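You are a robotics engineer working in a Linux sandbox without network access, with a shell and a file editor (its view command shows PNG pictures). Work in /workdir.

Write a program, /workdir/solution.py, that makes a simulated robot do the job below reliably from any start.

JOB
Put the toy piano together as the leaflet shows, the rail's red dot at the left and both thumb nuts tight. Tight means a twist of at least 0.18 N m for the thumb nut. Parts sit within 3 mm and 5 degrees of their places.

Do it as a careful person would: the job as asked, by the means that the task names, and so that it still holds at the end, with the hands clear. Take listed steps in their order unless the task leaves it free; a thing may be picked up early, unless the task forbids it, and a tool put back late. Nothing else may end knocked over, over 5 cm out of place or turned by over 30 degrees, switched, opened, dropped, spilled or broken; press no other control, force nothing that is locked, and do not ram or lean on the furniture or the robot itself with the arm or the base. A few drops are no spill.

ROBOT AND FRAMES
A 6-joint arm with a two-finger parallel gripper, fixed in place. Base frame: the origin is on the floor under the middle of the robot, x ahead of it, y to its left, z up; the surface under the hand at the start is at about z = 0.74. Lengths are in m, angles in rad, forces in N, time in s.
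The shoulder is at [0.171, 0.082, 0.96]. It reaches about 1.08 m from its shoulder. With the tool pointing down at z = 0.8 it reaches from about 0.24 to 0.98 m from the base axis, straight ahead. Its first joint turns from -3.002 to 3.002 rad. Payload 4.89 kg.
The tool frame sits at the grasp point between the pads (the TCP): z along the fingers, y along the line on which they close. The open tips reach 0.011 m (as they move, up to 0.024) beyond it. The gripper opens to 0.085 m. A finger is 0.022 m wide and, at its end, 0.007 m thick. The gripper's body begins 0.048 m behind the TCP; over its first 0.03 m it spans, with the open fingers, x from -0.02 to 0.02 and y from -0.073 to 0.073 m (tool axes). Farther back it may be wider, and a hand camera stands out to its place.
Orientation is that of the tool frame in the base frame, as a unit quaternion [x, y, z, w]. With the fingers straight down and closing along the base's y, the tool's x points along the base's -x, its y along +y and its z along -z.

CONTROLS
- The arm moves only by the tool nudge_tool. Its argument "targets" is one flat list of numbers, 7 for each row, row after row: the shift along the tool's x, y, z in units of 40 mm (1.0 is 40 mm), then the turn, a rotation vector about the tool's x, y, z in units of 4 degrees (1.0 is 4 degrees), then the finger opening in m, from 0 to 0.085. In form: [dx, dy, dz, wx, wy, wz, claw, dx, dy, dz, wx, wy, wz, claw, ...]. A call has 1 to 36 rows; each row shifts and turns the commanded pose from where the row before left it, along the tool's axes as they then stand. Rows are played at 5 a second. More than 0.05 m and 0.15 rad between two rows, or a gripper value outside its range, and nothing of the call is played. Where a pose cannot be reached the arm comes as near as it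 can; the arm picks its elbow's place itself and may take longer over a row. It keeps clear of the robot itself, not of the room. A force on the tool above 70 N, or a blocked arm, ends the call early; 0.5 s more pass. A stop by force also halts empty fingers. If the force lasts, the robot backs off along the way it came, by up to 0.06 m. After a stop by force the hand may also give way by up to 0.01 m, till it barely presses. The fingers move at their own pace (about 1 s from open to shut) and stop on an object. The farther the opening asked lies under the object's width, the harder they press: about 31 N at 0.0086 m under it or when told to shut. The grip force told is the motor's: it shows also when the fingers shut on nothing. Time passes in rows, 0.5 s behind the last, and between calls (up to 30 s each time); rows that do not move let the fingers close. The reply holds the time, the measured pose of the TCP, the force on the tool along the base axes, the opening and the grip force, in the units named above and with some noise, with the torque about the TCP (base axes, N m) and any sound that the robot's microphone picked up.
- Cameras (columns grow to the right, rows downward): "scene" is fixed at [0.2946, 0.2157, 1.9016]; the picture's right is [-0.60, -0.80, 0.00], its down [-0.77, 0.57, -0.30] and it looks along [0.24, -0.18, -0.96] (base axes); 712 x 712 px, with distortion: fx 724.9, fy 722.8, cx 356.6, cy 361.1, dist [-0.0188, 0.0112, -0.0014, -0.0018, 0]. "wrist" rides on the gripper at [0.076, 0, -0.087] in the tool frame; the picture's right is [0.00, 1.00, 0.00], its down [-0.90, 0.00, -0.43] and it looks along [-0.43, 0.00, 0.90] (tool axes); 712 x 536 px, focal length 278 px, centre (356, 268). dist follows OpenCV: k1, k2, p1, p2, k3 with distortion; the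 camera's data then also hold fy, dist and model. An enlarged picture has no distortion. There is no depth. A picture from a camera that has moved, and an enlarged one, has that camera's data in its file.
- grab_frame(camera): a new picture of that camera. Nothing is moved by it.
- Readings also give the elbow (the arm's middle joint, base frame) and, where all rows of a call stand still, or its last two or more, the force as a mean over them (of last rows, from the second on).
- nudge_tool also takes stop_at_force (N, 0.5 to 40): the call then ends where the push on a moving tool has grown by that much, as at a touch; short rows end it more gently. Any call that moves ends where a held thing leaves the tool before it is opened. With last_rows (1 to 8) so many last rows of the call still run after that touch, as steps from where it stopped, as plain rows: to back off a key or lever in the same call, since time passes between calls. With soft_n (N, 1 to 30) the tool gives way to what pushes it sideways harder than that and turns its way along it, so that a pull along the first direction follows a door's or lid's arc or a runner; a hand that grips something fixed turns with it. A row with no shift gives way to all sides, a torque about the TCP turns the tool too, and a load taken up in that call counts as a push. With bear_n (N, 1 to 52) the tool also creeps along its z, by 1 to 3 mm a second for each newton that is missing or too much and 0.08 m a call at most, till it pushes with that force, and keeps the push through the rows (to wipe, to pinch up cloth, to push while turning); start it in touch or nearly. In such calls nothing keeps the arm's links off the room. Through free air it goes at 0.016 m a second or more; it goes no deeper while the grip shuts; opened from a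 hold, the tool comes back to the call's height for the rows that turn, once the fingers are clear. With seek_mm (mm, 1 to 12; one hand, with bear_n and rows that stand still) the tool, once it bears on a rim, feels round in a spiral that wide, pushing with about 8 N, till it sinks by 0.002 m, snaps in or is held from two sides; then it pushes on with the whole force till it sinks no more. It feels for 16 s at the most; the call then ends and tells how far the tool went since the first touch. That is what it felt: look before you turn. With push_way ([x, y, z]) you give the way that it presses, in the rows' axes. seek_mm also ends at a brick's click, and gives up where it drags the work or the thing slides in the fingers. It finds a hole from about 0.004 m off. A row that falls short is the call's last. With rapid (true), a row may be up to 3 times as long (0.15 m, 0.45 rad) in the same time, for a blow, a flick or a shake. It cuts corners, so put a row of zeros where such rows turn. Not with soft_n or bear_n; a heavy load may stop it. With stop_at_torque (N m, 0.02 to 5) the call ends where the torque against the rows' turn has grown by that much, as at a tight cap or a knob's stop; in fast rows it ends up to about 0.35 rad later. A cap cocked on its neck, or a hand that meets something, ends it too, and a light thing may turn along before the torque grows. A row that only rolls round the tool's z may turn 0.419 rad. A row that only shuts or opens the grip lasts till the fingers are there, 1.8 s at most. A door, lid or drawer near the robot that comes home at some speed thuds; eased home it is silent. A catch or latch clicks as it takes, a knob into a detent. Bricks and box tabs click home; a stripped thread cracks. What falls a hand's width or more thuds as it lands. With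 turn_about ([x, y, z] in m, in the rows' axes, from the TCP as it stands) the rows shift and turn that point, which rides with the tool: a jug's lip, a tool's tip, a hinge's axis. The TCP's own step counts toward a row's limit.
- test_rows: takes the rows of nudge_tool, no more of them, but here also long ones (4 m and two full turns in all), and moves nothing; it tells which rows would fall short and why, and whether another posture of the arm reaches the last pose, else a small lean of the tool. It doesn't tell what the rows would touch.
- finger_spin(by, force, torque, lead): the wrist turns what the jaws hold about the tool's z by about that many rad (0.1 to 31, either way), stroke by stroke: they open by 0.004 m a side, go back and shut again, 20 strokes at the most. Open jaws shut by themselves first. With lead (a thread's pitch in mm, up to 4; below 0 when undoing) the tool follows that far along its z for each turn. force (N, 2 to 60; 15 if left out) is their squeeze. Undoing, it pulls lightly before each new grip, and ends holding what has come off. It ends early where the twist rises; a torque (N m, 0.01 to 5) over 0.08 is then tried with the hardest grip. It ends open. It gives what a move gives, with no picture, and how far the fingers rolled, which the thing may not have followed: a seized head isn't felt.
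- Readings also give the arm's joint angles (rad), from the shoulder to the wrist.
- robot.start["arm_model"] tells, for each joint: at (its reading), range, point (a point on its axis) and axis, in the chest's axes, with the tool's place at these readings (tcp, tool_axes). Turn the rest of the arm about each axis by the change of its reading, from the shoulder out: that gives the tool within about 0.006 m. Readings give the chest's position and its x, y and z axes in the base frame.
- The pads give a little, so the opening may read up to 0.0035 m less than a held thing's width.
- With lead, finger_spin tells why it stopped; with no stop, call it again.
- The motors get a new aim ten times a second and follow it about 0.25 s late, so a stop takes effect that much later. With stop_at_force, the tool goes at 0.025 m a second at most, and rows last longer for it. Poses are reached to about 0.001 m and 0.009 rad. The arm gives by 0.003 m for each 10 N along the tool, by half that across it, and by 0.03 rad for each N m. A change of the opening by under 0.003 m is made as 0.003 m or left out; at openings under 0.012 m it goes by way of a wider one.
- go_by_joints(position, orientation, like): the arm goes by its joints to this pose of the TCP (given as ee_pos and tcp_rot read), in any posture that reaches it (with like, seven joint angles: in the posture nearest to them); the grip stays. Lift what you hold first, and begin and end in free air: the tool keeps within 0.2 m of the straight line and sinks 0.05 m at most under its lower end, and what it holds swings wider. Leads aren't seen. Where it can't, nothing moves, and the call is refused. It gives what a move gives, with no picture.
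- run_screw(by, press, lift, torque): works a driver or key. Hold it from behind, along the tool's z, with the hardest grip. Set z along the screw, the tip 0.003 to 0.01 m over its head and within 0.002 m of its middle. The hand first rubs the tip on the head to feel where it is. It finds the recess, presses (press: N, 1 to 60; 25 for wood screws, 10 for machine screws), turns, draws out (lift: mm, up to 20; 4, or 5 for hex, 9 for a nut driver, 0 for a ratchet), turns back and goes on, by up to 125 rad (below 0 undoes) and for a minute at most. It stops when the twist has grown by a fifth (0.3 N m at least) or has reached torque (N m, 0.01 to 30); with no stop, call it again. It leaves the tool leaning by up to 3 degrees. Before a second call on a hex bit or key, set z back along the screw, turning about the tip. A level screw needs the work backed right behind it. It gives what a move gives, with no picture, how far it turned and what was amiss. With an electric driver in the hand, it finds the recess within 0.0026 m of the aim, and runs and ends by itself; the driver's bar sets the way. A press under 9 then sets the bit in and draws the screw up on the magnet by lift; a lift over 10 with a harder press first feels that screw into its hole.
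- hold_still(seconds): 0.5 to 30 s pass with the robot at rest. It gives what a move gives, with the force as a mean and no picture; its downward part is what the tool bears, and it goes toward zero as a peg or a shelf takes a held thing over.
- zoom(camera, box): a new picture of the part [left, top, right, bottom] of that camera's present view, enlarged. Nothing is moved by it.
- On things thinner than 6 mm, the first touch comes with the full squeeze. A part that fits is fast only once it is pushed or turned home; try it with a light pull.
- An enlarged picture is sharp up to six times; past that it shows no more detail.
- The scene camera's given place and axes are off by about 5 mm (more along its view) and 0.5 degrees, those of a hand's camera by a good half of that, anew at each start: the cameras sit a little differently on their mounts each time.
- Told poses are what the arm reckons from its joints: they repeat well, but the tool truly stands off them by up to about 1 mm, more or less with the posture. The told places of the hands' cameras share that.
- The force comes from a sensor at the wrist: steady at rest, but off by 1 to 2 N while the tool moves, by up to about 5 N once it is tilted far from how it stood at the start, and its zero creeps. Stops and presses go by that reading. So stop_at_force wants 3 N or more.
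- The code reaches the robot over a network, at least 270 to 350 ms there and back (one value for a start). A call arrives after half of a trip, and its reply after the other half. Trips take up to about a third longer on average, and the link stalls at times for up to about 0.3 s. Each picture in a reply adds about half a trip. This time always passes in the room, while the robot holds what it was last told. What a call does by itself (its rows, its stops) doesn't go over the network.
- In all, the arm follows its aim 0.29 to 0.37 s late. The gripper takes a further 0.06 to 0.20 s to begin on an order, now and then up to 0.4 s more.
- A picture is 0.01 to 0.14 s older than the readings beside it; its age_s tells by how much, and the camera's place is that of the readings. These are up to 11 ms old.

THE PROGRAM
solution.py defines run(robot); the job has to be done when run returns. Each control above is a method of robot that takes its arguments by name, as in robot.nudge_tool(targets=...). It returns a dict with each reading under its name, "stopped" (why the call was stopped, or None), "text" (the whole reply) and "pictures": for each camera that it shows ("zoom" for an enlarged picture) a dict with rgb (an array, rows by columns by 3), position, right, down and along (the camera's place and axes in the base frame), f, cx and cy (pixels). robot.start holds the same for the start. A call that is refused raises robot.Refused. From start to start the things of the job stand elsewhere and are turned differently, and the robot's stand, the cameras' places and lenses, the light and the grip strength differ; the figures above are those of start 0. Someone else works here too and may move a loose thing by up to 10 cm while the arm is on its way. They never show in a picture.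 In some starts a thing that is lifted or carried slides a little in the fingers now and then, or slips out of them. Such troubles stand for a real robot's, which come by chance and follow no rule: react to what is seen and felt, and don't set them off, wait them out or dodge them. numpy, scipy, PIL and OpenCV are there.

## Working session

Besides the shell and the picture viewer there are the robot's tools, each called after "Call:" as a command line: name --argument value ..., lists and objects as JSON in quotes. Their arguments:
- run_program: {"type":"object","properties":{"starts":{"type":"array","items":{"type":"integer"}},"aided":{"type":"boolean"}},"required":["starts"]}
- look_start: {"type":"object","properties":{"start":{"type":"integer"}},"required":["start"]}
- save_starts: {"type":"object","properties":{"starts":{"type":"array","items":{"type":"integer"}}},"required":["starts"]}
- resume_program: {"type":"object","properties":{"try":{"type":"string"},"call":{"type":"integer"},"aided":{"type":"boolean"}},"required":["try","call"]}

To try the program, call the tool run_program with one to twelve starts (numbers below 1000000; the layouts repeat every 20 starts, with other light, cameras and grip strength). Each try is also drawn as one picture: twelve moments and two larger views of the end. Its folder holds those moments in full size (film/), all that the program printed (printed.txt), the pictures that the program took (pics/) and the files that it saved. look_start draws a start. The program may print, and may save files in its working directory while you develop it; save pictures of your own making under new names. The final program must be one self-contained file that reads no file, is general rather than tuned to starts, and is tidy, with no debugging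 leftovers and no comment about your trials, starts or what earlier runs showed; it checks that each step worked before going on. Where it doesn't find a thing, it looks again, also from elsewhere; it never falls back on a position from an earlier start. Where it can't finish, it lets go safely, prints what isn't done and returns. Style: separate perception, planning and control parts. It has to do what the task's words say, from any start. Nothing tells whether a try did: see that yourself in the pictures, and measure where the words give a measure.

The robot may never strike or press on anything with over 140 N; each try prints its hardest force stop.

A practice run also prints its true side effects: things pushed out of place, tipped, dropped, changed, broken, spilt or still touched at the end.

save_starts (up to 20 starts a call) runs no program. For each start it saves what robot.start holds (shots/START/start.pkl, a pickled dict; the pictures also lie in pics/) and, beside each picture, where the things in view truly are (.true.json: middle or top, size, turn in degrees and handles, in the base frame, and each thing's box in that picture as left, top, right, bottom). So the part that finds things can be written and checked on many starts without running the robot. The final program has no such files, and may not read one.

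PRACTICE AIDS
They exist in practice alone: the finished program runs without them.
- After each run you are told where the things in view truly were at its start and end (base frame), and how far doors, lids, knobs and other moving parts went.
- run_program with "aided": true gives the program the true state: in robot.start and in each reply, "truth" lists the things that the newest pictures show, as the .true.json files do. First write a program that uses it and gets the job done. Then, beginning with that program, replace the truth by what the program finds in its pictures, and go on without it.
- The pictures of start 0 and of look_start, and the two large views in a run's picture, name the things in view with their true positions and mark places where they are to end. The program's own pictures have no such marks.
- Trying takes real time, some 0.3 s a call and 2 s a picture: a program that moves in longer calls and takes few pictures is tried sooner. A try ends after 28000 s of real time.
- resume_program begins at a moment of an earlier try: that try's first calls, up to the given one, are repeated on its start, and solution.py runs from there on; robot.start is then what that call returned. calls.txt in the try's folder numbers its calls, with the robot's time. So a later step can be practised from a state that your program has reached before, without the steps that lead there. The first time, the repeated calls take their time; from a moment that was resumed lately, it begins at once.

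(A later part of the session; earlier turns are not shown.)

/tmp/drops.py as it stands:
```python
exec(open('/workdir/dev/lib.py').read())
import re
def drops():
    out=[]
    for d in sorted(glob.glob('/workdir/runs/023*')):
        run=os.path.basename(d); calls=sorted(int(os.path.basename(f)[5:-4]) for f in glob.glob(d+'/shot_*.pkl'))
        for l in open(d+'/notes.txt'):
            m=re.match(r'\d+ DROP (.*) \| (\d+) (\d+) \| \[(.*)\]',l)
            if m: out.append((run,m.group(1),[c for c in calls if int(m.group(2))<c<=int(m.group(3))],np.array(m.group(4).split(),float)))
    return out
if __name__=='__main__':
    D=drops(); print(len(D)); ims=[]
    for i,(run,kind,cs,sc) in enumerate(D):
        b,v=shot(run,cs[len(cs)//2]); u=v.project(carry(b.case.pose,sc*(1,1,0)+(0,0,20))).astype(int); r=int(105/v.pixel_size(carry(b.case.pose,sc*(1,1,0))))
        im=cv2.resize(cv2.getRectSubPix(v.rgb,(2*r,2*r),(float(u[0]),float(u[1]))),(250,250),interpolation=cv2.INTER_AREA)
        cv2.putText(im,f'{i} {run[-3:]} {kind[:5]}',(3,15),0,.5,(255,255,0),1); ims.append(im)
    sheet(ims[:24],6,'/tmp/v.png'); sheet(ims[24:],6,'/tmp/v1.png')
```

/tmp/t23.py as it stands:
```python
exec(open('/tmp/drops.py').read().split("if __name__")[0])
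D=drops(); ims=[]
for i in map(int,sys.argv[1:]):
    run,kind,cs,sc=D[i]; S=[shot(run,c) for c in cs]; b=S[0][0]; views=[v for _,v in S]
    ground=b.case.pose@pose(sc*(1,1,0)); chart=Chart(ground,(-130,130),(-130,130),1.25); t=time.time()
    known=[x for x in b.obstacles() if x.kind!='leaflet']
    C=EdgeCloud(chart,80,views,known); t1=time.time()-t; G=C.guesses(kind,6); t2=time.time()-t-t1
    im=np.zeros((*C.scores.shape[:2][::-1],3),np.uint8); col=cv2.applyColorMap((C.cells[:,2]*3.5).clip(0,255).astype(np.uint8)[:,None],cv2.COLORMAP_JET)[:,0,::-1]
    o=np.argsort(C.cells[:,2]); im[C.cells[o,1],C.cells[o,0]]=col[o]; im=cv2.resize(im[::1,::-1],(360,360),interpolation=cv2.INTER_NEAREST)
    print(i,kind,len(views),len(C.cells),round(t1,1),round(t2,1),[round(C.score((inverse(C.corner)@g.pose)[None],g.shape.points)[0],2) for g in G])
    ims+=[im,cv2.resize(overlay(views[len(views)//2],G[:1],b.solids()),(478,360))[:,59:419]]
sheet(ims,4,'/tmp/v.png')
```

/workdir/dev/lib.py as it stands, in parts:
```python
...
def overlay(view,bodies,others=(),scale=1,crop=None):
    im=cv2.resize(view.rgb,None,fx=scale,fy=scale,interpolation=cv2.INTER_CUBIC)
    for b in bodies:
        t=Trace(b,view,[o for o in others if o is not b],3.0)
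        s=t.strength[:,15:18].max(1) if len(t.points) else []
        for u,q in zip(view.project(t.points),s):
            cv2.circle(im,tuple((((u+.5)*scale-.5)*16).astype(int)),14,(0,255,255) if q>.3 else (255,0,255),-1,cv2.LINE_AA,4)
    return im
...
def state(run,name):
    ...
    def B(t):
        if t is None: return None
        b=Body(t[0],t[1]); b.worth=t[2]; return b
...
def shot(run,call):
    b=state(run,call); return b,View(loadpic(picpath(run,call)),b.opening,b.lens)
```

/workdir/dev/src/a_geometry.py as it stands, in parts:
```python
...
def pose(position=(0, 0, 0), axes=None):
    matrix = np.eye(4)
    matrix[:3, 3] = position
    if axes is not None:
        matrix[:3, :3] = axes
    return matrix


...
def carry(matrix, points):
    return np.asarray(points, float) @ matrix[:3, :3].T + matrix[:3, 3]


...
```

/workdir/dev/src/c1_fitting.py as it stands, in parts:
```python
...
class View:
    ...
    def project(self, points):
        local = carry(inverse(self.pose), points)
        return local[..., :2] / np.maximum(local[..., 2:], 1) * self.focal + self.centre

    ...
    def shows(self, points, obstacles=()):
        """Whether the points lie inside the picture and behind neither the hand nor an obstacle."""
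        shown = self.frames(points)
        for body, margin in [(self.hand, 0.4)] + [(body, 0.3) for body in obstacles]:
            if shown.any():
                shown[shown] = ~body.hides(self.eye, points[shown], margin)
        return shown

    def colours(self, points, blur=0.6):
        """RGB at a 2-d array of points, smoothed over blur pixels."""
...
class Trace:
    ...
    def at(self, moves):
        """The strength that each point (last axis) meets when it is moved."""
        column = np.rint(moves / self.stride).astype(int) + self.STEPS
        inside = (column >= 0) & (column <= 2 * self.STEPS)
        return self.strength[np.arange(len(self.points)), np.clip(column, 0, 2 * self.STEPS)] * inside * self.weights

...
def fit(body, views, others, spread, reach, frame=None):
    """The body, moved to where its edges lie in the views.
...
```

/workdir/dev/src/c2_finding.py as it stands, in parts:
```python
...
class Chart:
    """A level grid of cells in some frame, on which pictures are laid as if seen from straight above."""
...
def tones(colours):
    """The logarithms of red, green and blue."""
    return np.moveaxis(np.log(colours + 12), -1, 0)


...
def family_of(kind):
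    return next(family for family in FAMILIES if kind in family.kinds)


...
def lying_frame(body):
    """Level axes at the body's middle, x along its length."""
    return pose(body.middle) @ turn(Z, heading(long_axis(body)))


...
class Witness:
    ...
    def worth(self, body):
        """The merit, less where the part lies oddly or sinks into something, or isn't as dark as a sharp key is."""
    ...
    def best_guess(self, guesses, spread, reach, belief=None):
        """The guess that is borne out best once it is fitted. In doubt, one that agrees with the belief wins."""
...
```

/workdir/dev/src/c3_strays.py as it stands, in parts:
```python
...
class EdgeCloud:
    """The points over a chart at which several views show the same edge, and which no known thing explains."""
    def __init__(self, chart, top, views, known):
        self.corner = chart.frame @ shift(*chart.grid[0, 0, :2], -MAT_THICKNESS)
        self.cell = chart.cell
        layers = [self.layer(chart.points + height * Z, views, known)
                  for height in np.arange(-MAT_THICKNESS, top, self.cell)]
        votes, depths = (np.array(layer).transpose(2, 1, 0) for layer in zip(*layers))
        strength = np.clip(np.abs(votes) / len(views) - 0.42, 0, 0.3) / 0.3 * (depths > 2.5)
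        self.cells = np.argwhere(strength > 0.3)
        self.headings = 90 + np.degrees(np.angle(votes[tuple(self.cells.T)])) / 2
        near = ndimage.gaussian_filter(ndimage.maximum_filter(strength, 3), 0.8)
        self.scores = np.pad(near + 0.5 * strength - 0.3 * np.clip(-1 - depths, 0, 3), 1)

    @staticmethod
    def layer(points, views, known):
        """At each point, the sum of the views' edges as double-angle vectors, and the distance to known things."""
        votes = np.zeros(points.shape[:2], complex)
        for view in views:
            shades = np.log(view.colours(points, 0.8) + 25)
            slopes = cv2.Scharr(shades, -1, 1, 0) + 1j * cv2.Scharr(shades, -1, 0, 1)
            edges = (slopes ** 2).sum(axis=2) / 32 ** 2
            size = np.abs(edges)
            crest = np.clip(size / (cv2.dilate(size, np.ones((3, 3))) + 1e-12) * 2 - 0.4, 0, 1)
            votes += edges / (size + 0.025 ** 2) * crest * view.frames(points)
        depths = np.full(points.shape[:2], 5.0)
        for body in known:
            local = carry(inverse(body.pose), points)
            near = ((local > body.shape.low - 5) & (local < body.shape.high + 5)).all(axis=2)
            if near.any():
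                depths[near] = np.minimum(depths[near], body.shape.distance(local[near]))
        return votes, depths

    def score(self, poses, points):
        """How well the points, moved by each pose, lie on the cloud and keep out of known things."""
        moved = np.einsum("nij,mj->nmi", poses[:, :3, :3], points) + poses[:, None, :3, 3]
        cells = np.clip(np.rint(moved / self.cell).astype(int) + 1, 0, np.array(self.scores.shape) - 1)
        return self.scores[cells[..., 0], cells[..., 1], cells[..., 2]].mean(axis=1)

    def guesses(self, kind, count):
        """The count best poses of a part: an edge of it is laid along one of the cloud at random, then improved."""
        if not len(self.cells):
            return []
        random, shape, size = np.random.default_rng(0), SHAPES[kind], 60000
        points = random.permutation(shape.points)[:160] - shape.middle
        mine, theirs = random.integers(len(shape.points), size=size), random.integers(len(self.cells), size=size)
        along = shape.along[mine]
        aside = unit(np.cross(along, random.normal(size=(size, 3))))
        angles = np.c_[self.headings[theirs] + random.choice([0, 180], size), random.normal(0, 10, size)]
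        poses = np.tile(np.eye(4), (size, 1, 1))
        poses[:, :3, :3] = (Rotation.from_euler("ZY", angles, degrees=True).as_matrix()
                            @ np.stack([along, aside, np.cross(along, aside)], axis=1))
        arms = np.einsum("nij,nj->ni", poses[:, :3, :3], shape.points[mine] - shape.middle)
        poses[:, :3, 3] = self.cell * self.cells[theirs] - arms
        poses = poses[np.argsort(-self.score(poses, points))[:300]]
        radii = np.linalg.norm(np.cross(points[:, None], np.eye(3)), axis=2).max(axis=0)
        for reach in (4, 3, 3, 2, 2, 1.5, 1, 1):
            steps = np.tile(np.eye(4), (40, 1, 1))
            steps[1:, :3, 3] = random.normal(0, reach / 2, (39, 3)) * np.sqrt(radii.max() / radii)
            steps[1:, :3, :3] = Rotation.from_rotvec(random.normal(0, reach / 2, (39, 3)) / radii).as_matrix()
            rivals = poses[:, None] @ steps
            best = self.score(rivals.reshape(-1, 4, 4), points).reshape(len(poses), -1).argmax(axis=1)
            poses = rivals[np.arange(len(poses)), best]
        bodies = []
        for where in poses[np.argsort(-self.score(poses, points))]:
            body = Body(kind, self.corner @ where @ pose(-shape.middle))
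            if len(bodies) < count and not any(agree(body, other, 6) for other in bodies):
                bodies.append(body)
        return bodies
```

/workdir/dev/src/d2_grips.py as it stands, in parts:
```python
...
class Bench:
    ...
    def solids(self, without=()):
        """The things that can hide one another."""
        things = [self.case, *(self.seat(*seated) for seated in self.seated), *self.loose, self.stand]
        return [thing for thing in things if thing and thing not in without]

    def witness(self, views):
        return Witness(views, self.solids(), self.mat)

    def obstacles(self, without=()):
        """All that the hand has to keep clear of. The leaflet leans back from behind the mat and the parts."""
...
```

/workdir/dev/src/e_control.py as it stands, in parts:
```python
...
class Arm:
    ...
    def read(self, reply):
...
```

View /tmp/v.png

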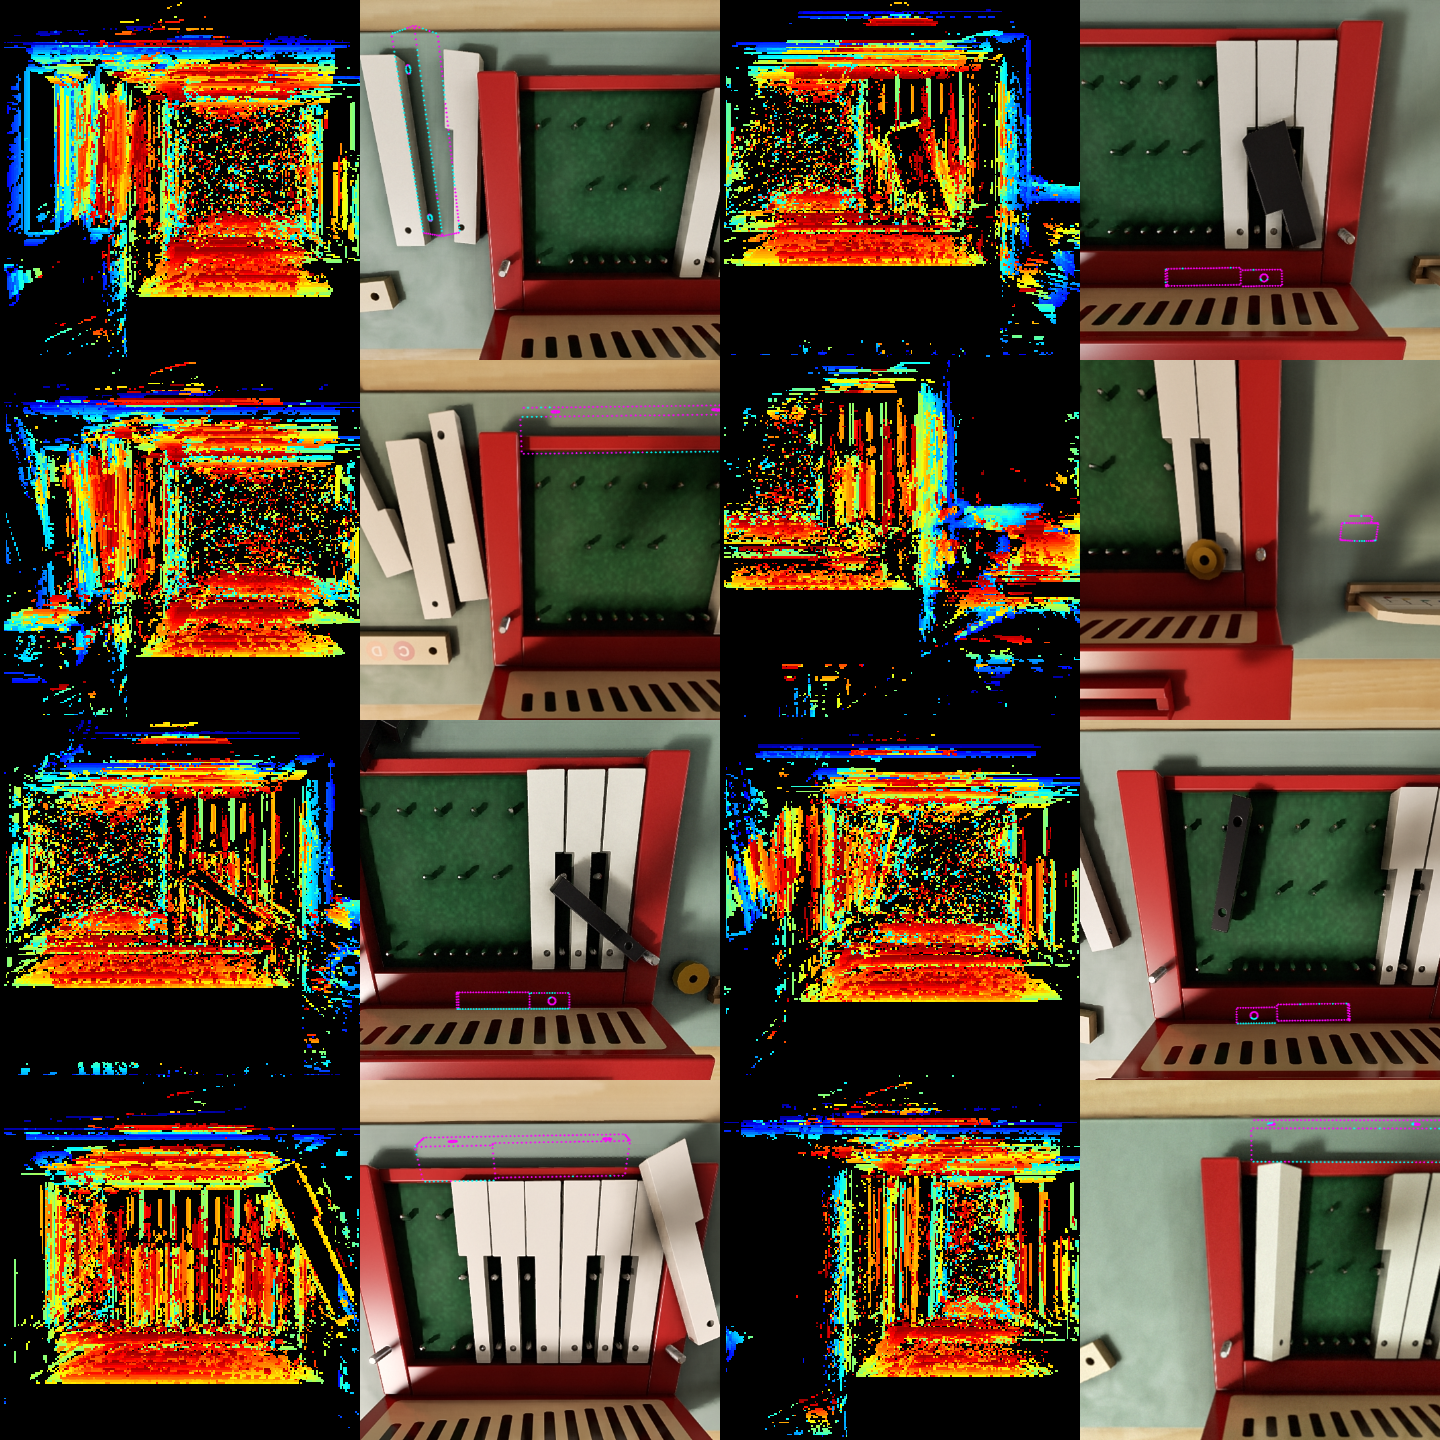

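```bash
cd /workdir && python3 - <<'E'
p='/workdir/dev/src/c3_strays.py'; s=open(p).read()
old=s[s.index("        strength = np.clip(np.abs(votes)"):s.index("    @staticmethod")]
s=s.replace(old,'''        cells = np.argwhere(np.abs(votes) > 0.52 * len(views))
        cells = cells[self.unrivalled(carry(self.corner, self.cell * cells), np.abs(votes[tuple(cells.T)]), views)]
        self.cells = cells[depths[tuple(cells.T)] > 2.5]
        self.headings = 90 + np.degrees(np.angle(votes[tuple(self.cells.T)])) / 2
        strength = np.zeros(votes.shape)
        strength[tuple(self.cells.T)] = np.abs(votes[tuple(self.cells.T)]) / len(views)
        near = ndimage.gaussian_filter(ndimage.maximum_filter(strength, 3), 0.8)
        self.scores = np.pad(near + 0.5 * strength - 0.3 * np.clip(-1 - depths, 0, 3), 1)

    @staticmethod
    def unrivalled(points, votes, views):
        """Whether each point has the most votes on its sight lines, in most views."""
        wins = np.zeros(len(points))
        for view in views:
            pixels = tuple(np.clip(view.project(points).astype(int), 0, np.array(view.rgb.shape[1::-1]) - 1).T)
            most = np.zeros(view.rgb.shape[1::-1])
            np.maximum.at(most, pixels, votes)
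            wins += votes > ndimage.maximum_filter(most, 5)[pixels] - 0.3
        return wins > len(views) / 2

''').replace("np.log(view.colours(points, 0.8) + 25)","np.log(view.colours(points, 0.8) + 40)").replace("0.025 ** 2","0.03 ** 2")
open(p,'w').write(s)
E
python3 /tmp/t23.py 1 2 6 8 13 18 37 43 | sed 's/np.float64//g'
```

```text
1 plain key 5 7251 7.9 5.0 [(0.48), (0.46), (0.45), (0.41), (0.42), (0.37)]
2 sharp key 5 6697 8.5 5.1 [(0.36), (0.33), (0.33), (0.36), (0.36), (0.35)]
6 plain key 5 6730 7.8 4.6 [(0.46), (0.42), (0.39), (0.37), (0.36), (0.36)]
8 thumb nut 5 8772 6.8 4.1 [(0.48), (0.49), (0.47), (0.48), (0.46), (0.47)]
13 sharp key 5 6584 6.9 4.3 [(0.37), (0.36), (0.35), (0.34), (0.36), (0.38)]
18 sharp key 5 5630 7.5 4.7 [(0.44), (0.41), (0.37), (0.38), (0.34), (0.38)]
37 left-notched key 5 4781 8.1 4.7 [(0.36), (0.34), (0.35), (0.38), (0.36), (0.38)]
43 plain key 5 5583 7.5 4.9 [(0.63), (0.63), (0.62), (0.54), (0.54), (0.54)]
```

View /tmp/v.png

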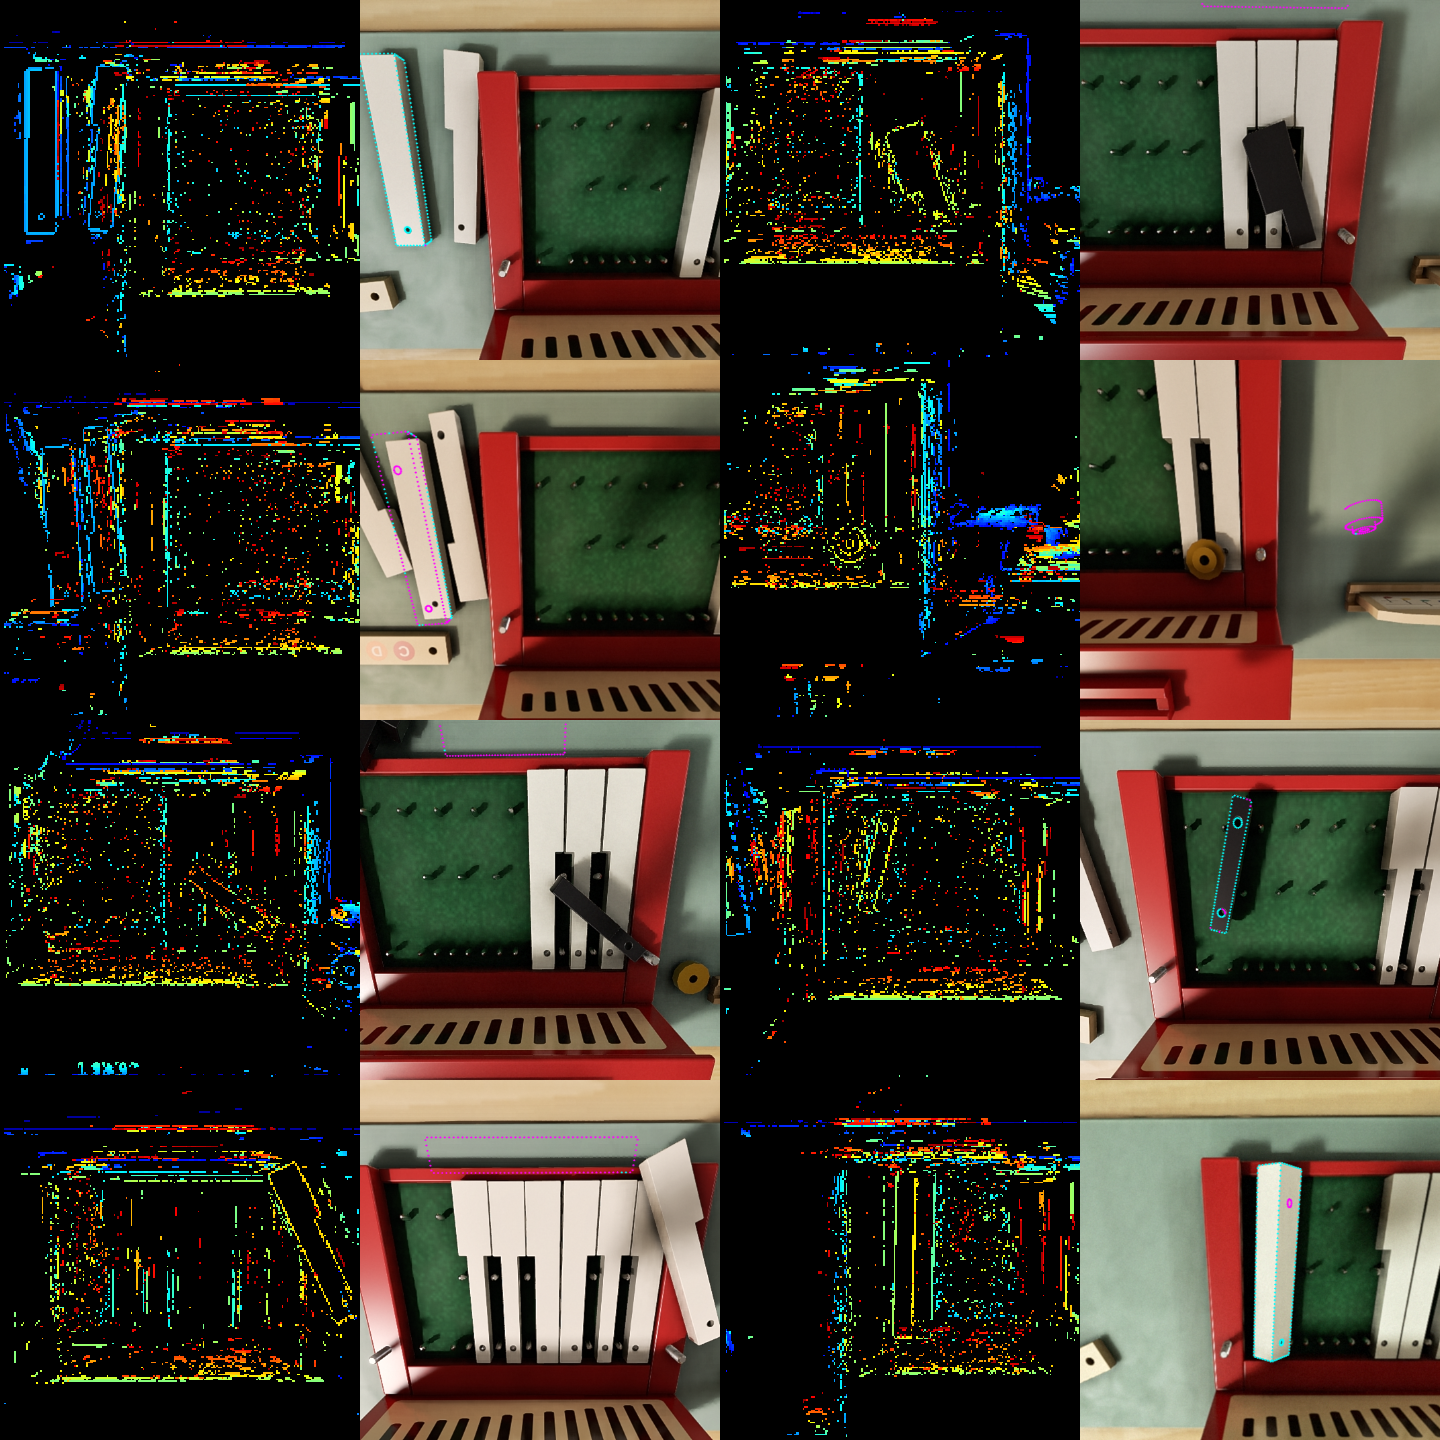

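```bash
cd /workdir && python3 - <<'E'
p='/workdir/dev/src/c3_strays.py'; s=open(p).read()
old=s[s.index("        self.headings = 90"):s.index("    @staticmethod\n    def unrivalled")]
s=s.replace(old,'''        edges = np.zeros(votes.shape, np.complex64)
        edges[tuple(self.cells.T)] = -votes[tuple(self.cells.T)] / len(views)
        self.headings = np.degrees(np.angle(edges[tuple(self.cells.T)])) / 2
        edges = ndimage.gaussian_filter(edges, 1.1)
        self.edges, self.depths = np.pad(edges / (np.abs(edges) + 0.06), 1), np.pad(depths, 1, mode="edge")

''')
old=s[s.index("    def score(self"):s.index("    def guesses")]
s=s.replace(old,'''    def score(self, poses, points, along):
        """How well edge points, moved by each pose, lie along the cloud's edges and just touch the known things."""
        turns = poses[:, :3, :3].transpose(0, 2, 1).astype(np.float32)
        cells = np.rint((points @ turns + poses[:, None, :3, 3]) / self.cell).astype(int) + 1
        cells = np.ravel_multi_index(tuple(np.moveaxis(cells, -1, 0)), self.edges.shape, mode="clip")
        ways = along @ turns
        match = np.maximum(0, (self.edges.flat[cells] * (ways[..., 0] - 1j * ways[..., 1]) ** 2).real) ** 2
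        depths = self.depths.flat[cells]
        return (match - 0.3 * np.clip(-1 - depths, 0, 3)).mean(axis=1) - 0.02 * np.maximum(0, depths.min(axis=1) - 2)

''')
s=s.replace('''        points = random.permutation(shape.points)[:160] - shape.middle
''','''        chosen = random.permutation(len(shape.points))[:160]
        points = shape.points[chosen] - shape.middle
        score = functools.partial(self.score, points=points, along=shape.along[chosen])
''').replace("self.score(poses, points)","score(poses)").replace("self.score(rivals.reshape(-1, 4, 4), points)","score(rivals.reshape(-1, 4, 4))")
open(p,'w').write(s)
E
cat > /tmp/t24.py <<'E'
exec(open('/tmp/drops.py').read().split("if __name__")[0])
D=drops(); tag=sys.argv[1]
for i in map(int,sys.argv[2:]):
    run,kind,cs,sc=D[i]; S=[shot(run,c) for c in cs]; b=S[0][0]; views=[v for _,v in S]
    ground=b.case.pose@pose(sc*(1,1,0)); chart=Chart(ground,(-130,130),(-130,130),1.25); t=time.time()
    known=[x for x in b.obstacles() if x.kind!='leaflet']
    C=EdgeCloud(chart,80,views,known); t1=time.time()-t; G=C.guesses(kind,12); t2=time.time()-t-t1
    W=b.witness(views); F=[]
    for g in G:
        f=fit(g,views,W.others,(2,2,2,5,3,3),5,lying_frame(g)); f.worth=W.worth(f); F.append(f)
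    best=max(F,key=lambda f:f.worth); best=W.best_guess([best],(1.5,1.5,1.5,3,2,2),4)
    print(i,kind[:5],len(C.cells),f'{t1:.0f} {t2:.0f} {time.time()-t-t1-t2:.0f}',np.array([f.worth for f in F]).round(2),best.kind[:5],round(best.worth,2),best.pose[2,:3].round(1),flush=True)
    v=views[len(views)//2]; im=cv2.resize(overlay(v,[best],b.solids()),(398,300)); cv2.putText(im,f'{i} {kind[:5]} {best.worth:.2f}',(3,15),0,.5,(255,255,0),1)
    Image.fromarray(im).save(f'/tmp/st_{i}.png')
E
cat > /tmp/r24.sh <<'E'
A=(); B=(); k=0; for i in "$@"; do if (( k++ % 2 )); then A+=($i); else B+=($i); fi; done
export OMP_NUM_THREADS=1 OPENBLAS_NUM_THREADS=1
(python3 /tmp/t24.py a ${A[@]} > /tmp/o0.txt 2>&1 & python3 /tmp/t24.py b ${B[@]} > /tmp/o1.txt 2>&1; wait); cat /tmp/o0.txt /tmp/o1.txt | sort -n
python3 - "$@" <<'P'
import sys,numpy as np
from PIL import Image
ims=[np.array(Image.open(f'/tmp/st_{i}.png')) for i in sys.argv[1:]]; ims+=[ims[0]*0]*(-len(ims)%4)
Image.fromarray(np.vstack([np.hstack(ims[k:k+4]) for k in range(0,len(ims),4)])).save('/tmp/v.png')
P
E
bash /tmp/r24.sh 1 2 6 8 13 18 37 43 7 21 24 28 30 44 5 25
```

```text
1 plain 7251 8 3 4 [0.66 0.53 0.37 0.37 0.44 0.33 0.19 0.15 0.4  0.23 0.27 0.26] plain 0.97 [ 0. -0.  1.]
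2 sharp 6697 8 3 2 [ 0.23  0.22  0.25  0.23  0.29  0.21  0.26  0.26  0.05 -0.08 -0.08  0.26] sharp 0.29 [ 0.4  0.  -0.9]
5 left- 8476 7 2 4 [0.93 0.93 0.13 0.25 0.25 0.23 0.25 0.24 0.27 0.14 0.19 0.26] left- 0.93 [0. 0. 1.]
6 plain 6730 7 3 4 [0.27 0.2  0.58 0.87 0.18 0.3  0.22 0.4  0.3  0.27 0.27 0.23] plain 0.87 [ 0. -0.  1.]
7 sharp 6781 7 2 2 [0.27 0.25 0.23 0.25 0.24 0.25 0.24 0.25 0.22 0.24 0.28 0.3 ] sharp 0.3 [-0.  0.  1.]
8 thumb 8772 7 2 1 [0.1  0.09 0.08 0.09 0.08 0.08 0.1  0.09 0.08 0.1  0.08 0.1 ] thumb 0.1 [-0.7 -0.7  0.1]
13 sharp 6584 8 3 2 [ 0.17  0.08  0.17  0.14  0.23  0.23  0.13  0.21  0.05 -0.08  0.16  0.11] sharp 0.23 [-0.4 -0.   0.9]
18 sharp 5630 8 3 2 [-0.3   0.07  0.75  0.28  0.23  0.2   0.22 -0.22 -0.13 -0.34 -0.41 -0.51] sharp 0.76 [ 0. -0. -1.]
21 sharp 5776 7 2 2 [ 0.66  0.15  0.28  0.29  0.24  0.25 -0.24  0.25  0.27  0.26  0.29  0.29] sharp 0.66 [0.7 0.  0.7]
24 right 6308 8 2 4 [0.82 0.41 0.25 0.37 0.17 0.34 0.32 0.21 0.29 0.33 0.19 0.37] right 0.82 [-0.5 -0.1  0.9]
25 plain 5846 7 3 9 [0.25 0.21 0.48 0.17 0.22 0.3  0.32 0.33 0.24 0.23 0.36 0.23] plain 0.65 [0. 0. 1.]
28 sharp 6636 7 2 2 [0.26 0.27 0.26 0.28 0.34 0.26 0.26 0.23 0.33 0.31 0.28 0.2 ] sharp 0.34 [0.7 0.  0.7]
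30 plain 6091 7 2 2 [ 0.21  0.13  0.3   0.19  0.15  0.13  0.23 -0.02  0.07  0.09  0.19  0.18] plain 0.3 [ 0.4  0.  -0.9]
37 left- 4781 8 3 4 [ 0.24  0.96  0.19  0.2   0.15  0.18  0.22  0.21 -0.08  0.23  0.19  0.23] left- 0.96 [-0. -0.  1.]
43 plain 5583 8 3 4 [0.62 0.71 0.57 0.32 0.34 0.85 0.33 0.37 0.38 0.29 0.12 0.28] plain 0.86 [0.8 0.  0.6]
44 sharp 6732 7 2 1 [ 0.19 -0.09 -0.1  -0.09 -0.1  -0.08 -0.17 -0.23  0.2  -0.12 -0.14 -0.16] sharp 0.25 [-1.   0.   0.3]
```

View /tmp/v.png

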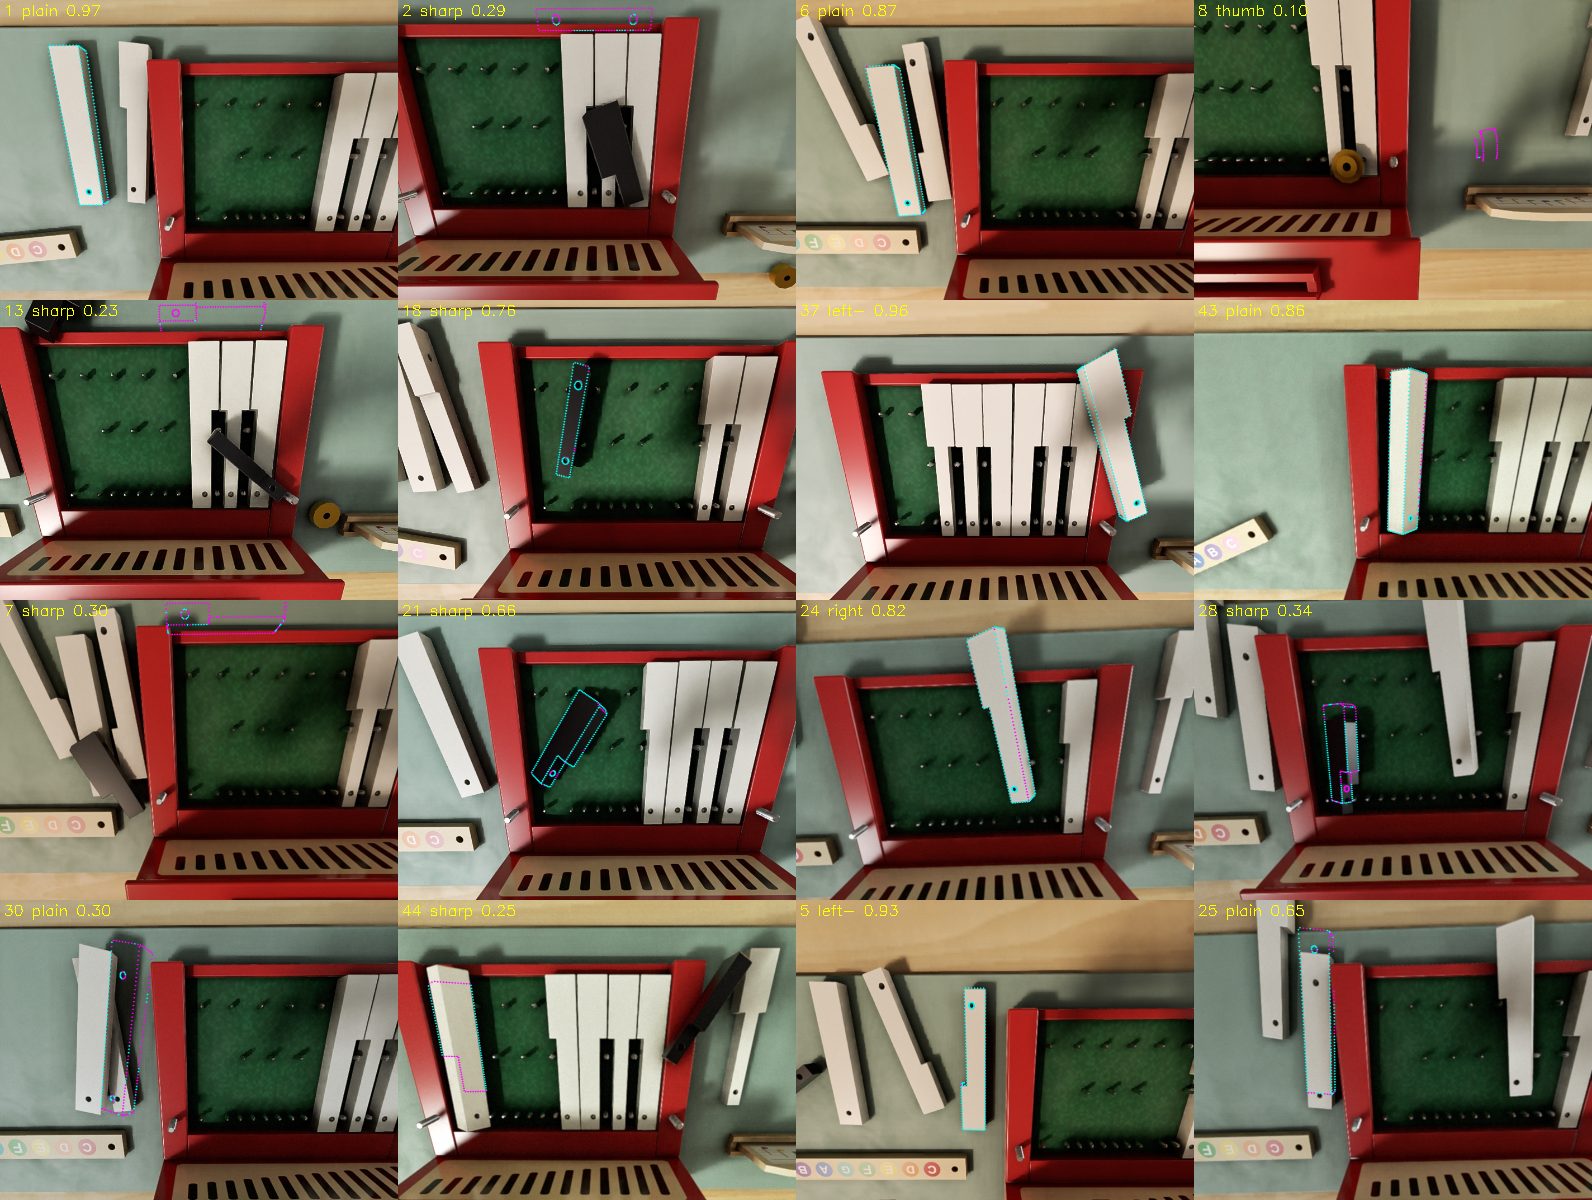

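```bash
cd /workdir && cat > /tmp/t25.py <<'E'
exec(open('/tmp/drops.py').read().split("if __name__")[0])
S={}
R=np.random.default_rng(0)
for d in sorted(glob.glob('/workdir/runs/02[034]*/state_survey.pkl')):
    run=d.split('/')[3]; b=state(run,'survey'); calls=sorted(int(os.path.basename(f)[5:-4]) for f in glob.glob(os.path.dirname(d)+'/shot_*.pkl'))[5:17]
    for c in calls:
        _,v=shot(run,c); things=b.solids()
        def add(name,pts,oth):
            ok=v.shows(pts,oth)
            if ok.any(): S.setdefault(name,[]).append(v.colours(pts[ok][None])[0])
        for x in b.loose:
            s=x.shape.solids[0]; w=R.dirichlet(np.ones(len(s.corners))*.7,12); add(family_of(x.kind).kinds[0],carry(x.pose,w@s.corners),[t for t in things if t is not x])
        add('mat',carry(b.mat.pose,R.uniform((-440,-110,0),(440,110,0),(60,3))),things)
        add('table',carry(b.mat.pose,R.uniform((-440,-260,-9),(440,-135,-9),(40,3))),things)
        add('felt',carry(b.case.pose,R.uniform((-90,-90,17),(90,20,17),(20,3))),things)
        add('cheek',carry(b.case.pose,R.uniform((100,-90,35),(115,0,35),(10,3))),things)
for k,a in S.items():
    a=np.vstack(a); r,g,bl=tones(a); P=lambda x:np.percentile(x,(2,15,50,85,98)).round(2)
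    print(f'{k[:10]:10}',len(a),'G',P(g),'R-G',P(r-g),'G-B',P(g-bl))
E
python3 /tmp/t25.py
```

```text
right-notc 8800 G [4.91 5.33 5.42 5.51 5.58] R-G [-0.01  0.    0.03  0.04  0.09] G-B [-0.    0.03  0.05  0.09  0.15]
sharp key  5366 G [2.97 3.34 3.63 4.05 4.8 ] R-G [-0.15 -0.03  0.04  0.12  0.31] G-B [-0.06 -0.    0.06  0.16  0.41]
mat        3387 G [3.96 4.52 5.07 5.27 5.38] R-G [-0.16 -0.13 -0.09 -0.04  0.02] G-B [0.02 0.07 0.11 0.16 0.22]
table      2671 G [4.58 5.01 5.19 5.31 5.4 ] R-G [0.07 0.1  0.15 0.2  0.27] G-B [0.15 0.23 0.32 0.39 0.45]
felt       1422 G [2.89 3.99 4.47 4.65 4.78] R-G [-0.63 -0.55 -0.48 -0.38  0.12] G-B [0.16 0.34 0.4  0.47 0.55]
cheek      742 G [3.74 3.88 4.04 5.39 5.52] R-G [0.05 0.1  1.27 1.35 1.44] G-B [-0.04  0.01  0.06  0.1   0.16]
rail       1157 G [4.43 5.04 5.34 5.48 5.57] R-G [-0.76 -0.29  0.05  0.13  0.53] G-B [-0.52 -0.09  0.13  0.36  0.86]
thumb nut  2194 G [2.58 3.05 4.3  4.9  5.56] R-G [0.   0.17 0.32 0.39 0.5 ] G-B [0.05 0.34 0.96 1.18 1.31]
music rest 1078 G [4.65 4.81 5.06 5.44 5.52] R-G [0.01 0.04 0.07 0.13 0.19] G-B [0.07 0.12 0.17 0.29 0.36]
```

```bash
cd /workdir; ls; ls dev dev/src; wc -l dev/src/*.py dev/devtools.py; cat dev/build.sh
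```

```text
backup
dev
pics
runs
shots
solution.py
start0
dev:
ba.py
basic.py
build.sh
cal.pkl
calib.py
collect.py
devtools.py
lib.py
mont.py
pics.py
resume.sh
resume.txt
src
summ.py
x1.py
x2.py
x3.py
x4.py
x5.py
x6.py
x7.py

dev/src:
a_geometry.py
b_models.py
c1_fitting.py
c2_finding.py
c3_strays.py
d1_routes.py
d2_grips.py
e_control.py
f_job.py
   172 dev/src/a_geometry.py
   169 dev/src/b_models.py
   231 dev/src/c1_fitting.py
   298 dev/src/c2_finding.py
    96 dev/src/c3_strays.py
   195 dev/src/d1_routes.py
   305 dev/src/d2_grips.py
   142 dev/src/e_control.py
   432 dev/src/f_job.py
    59 dev/devtools.py
  2099 total
#!/bin/bash
# build.sh [extra files...] : concatenates sources into solution.py
cd /workdir/dev
cat src/[a-f]*.py "$@" > ../solution.py
python3 -c "import ast;ast.parse(open('/workdir/solution.py').read())"
```

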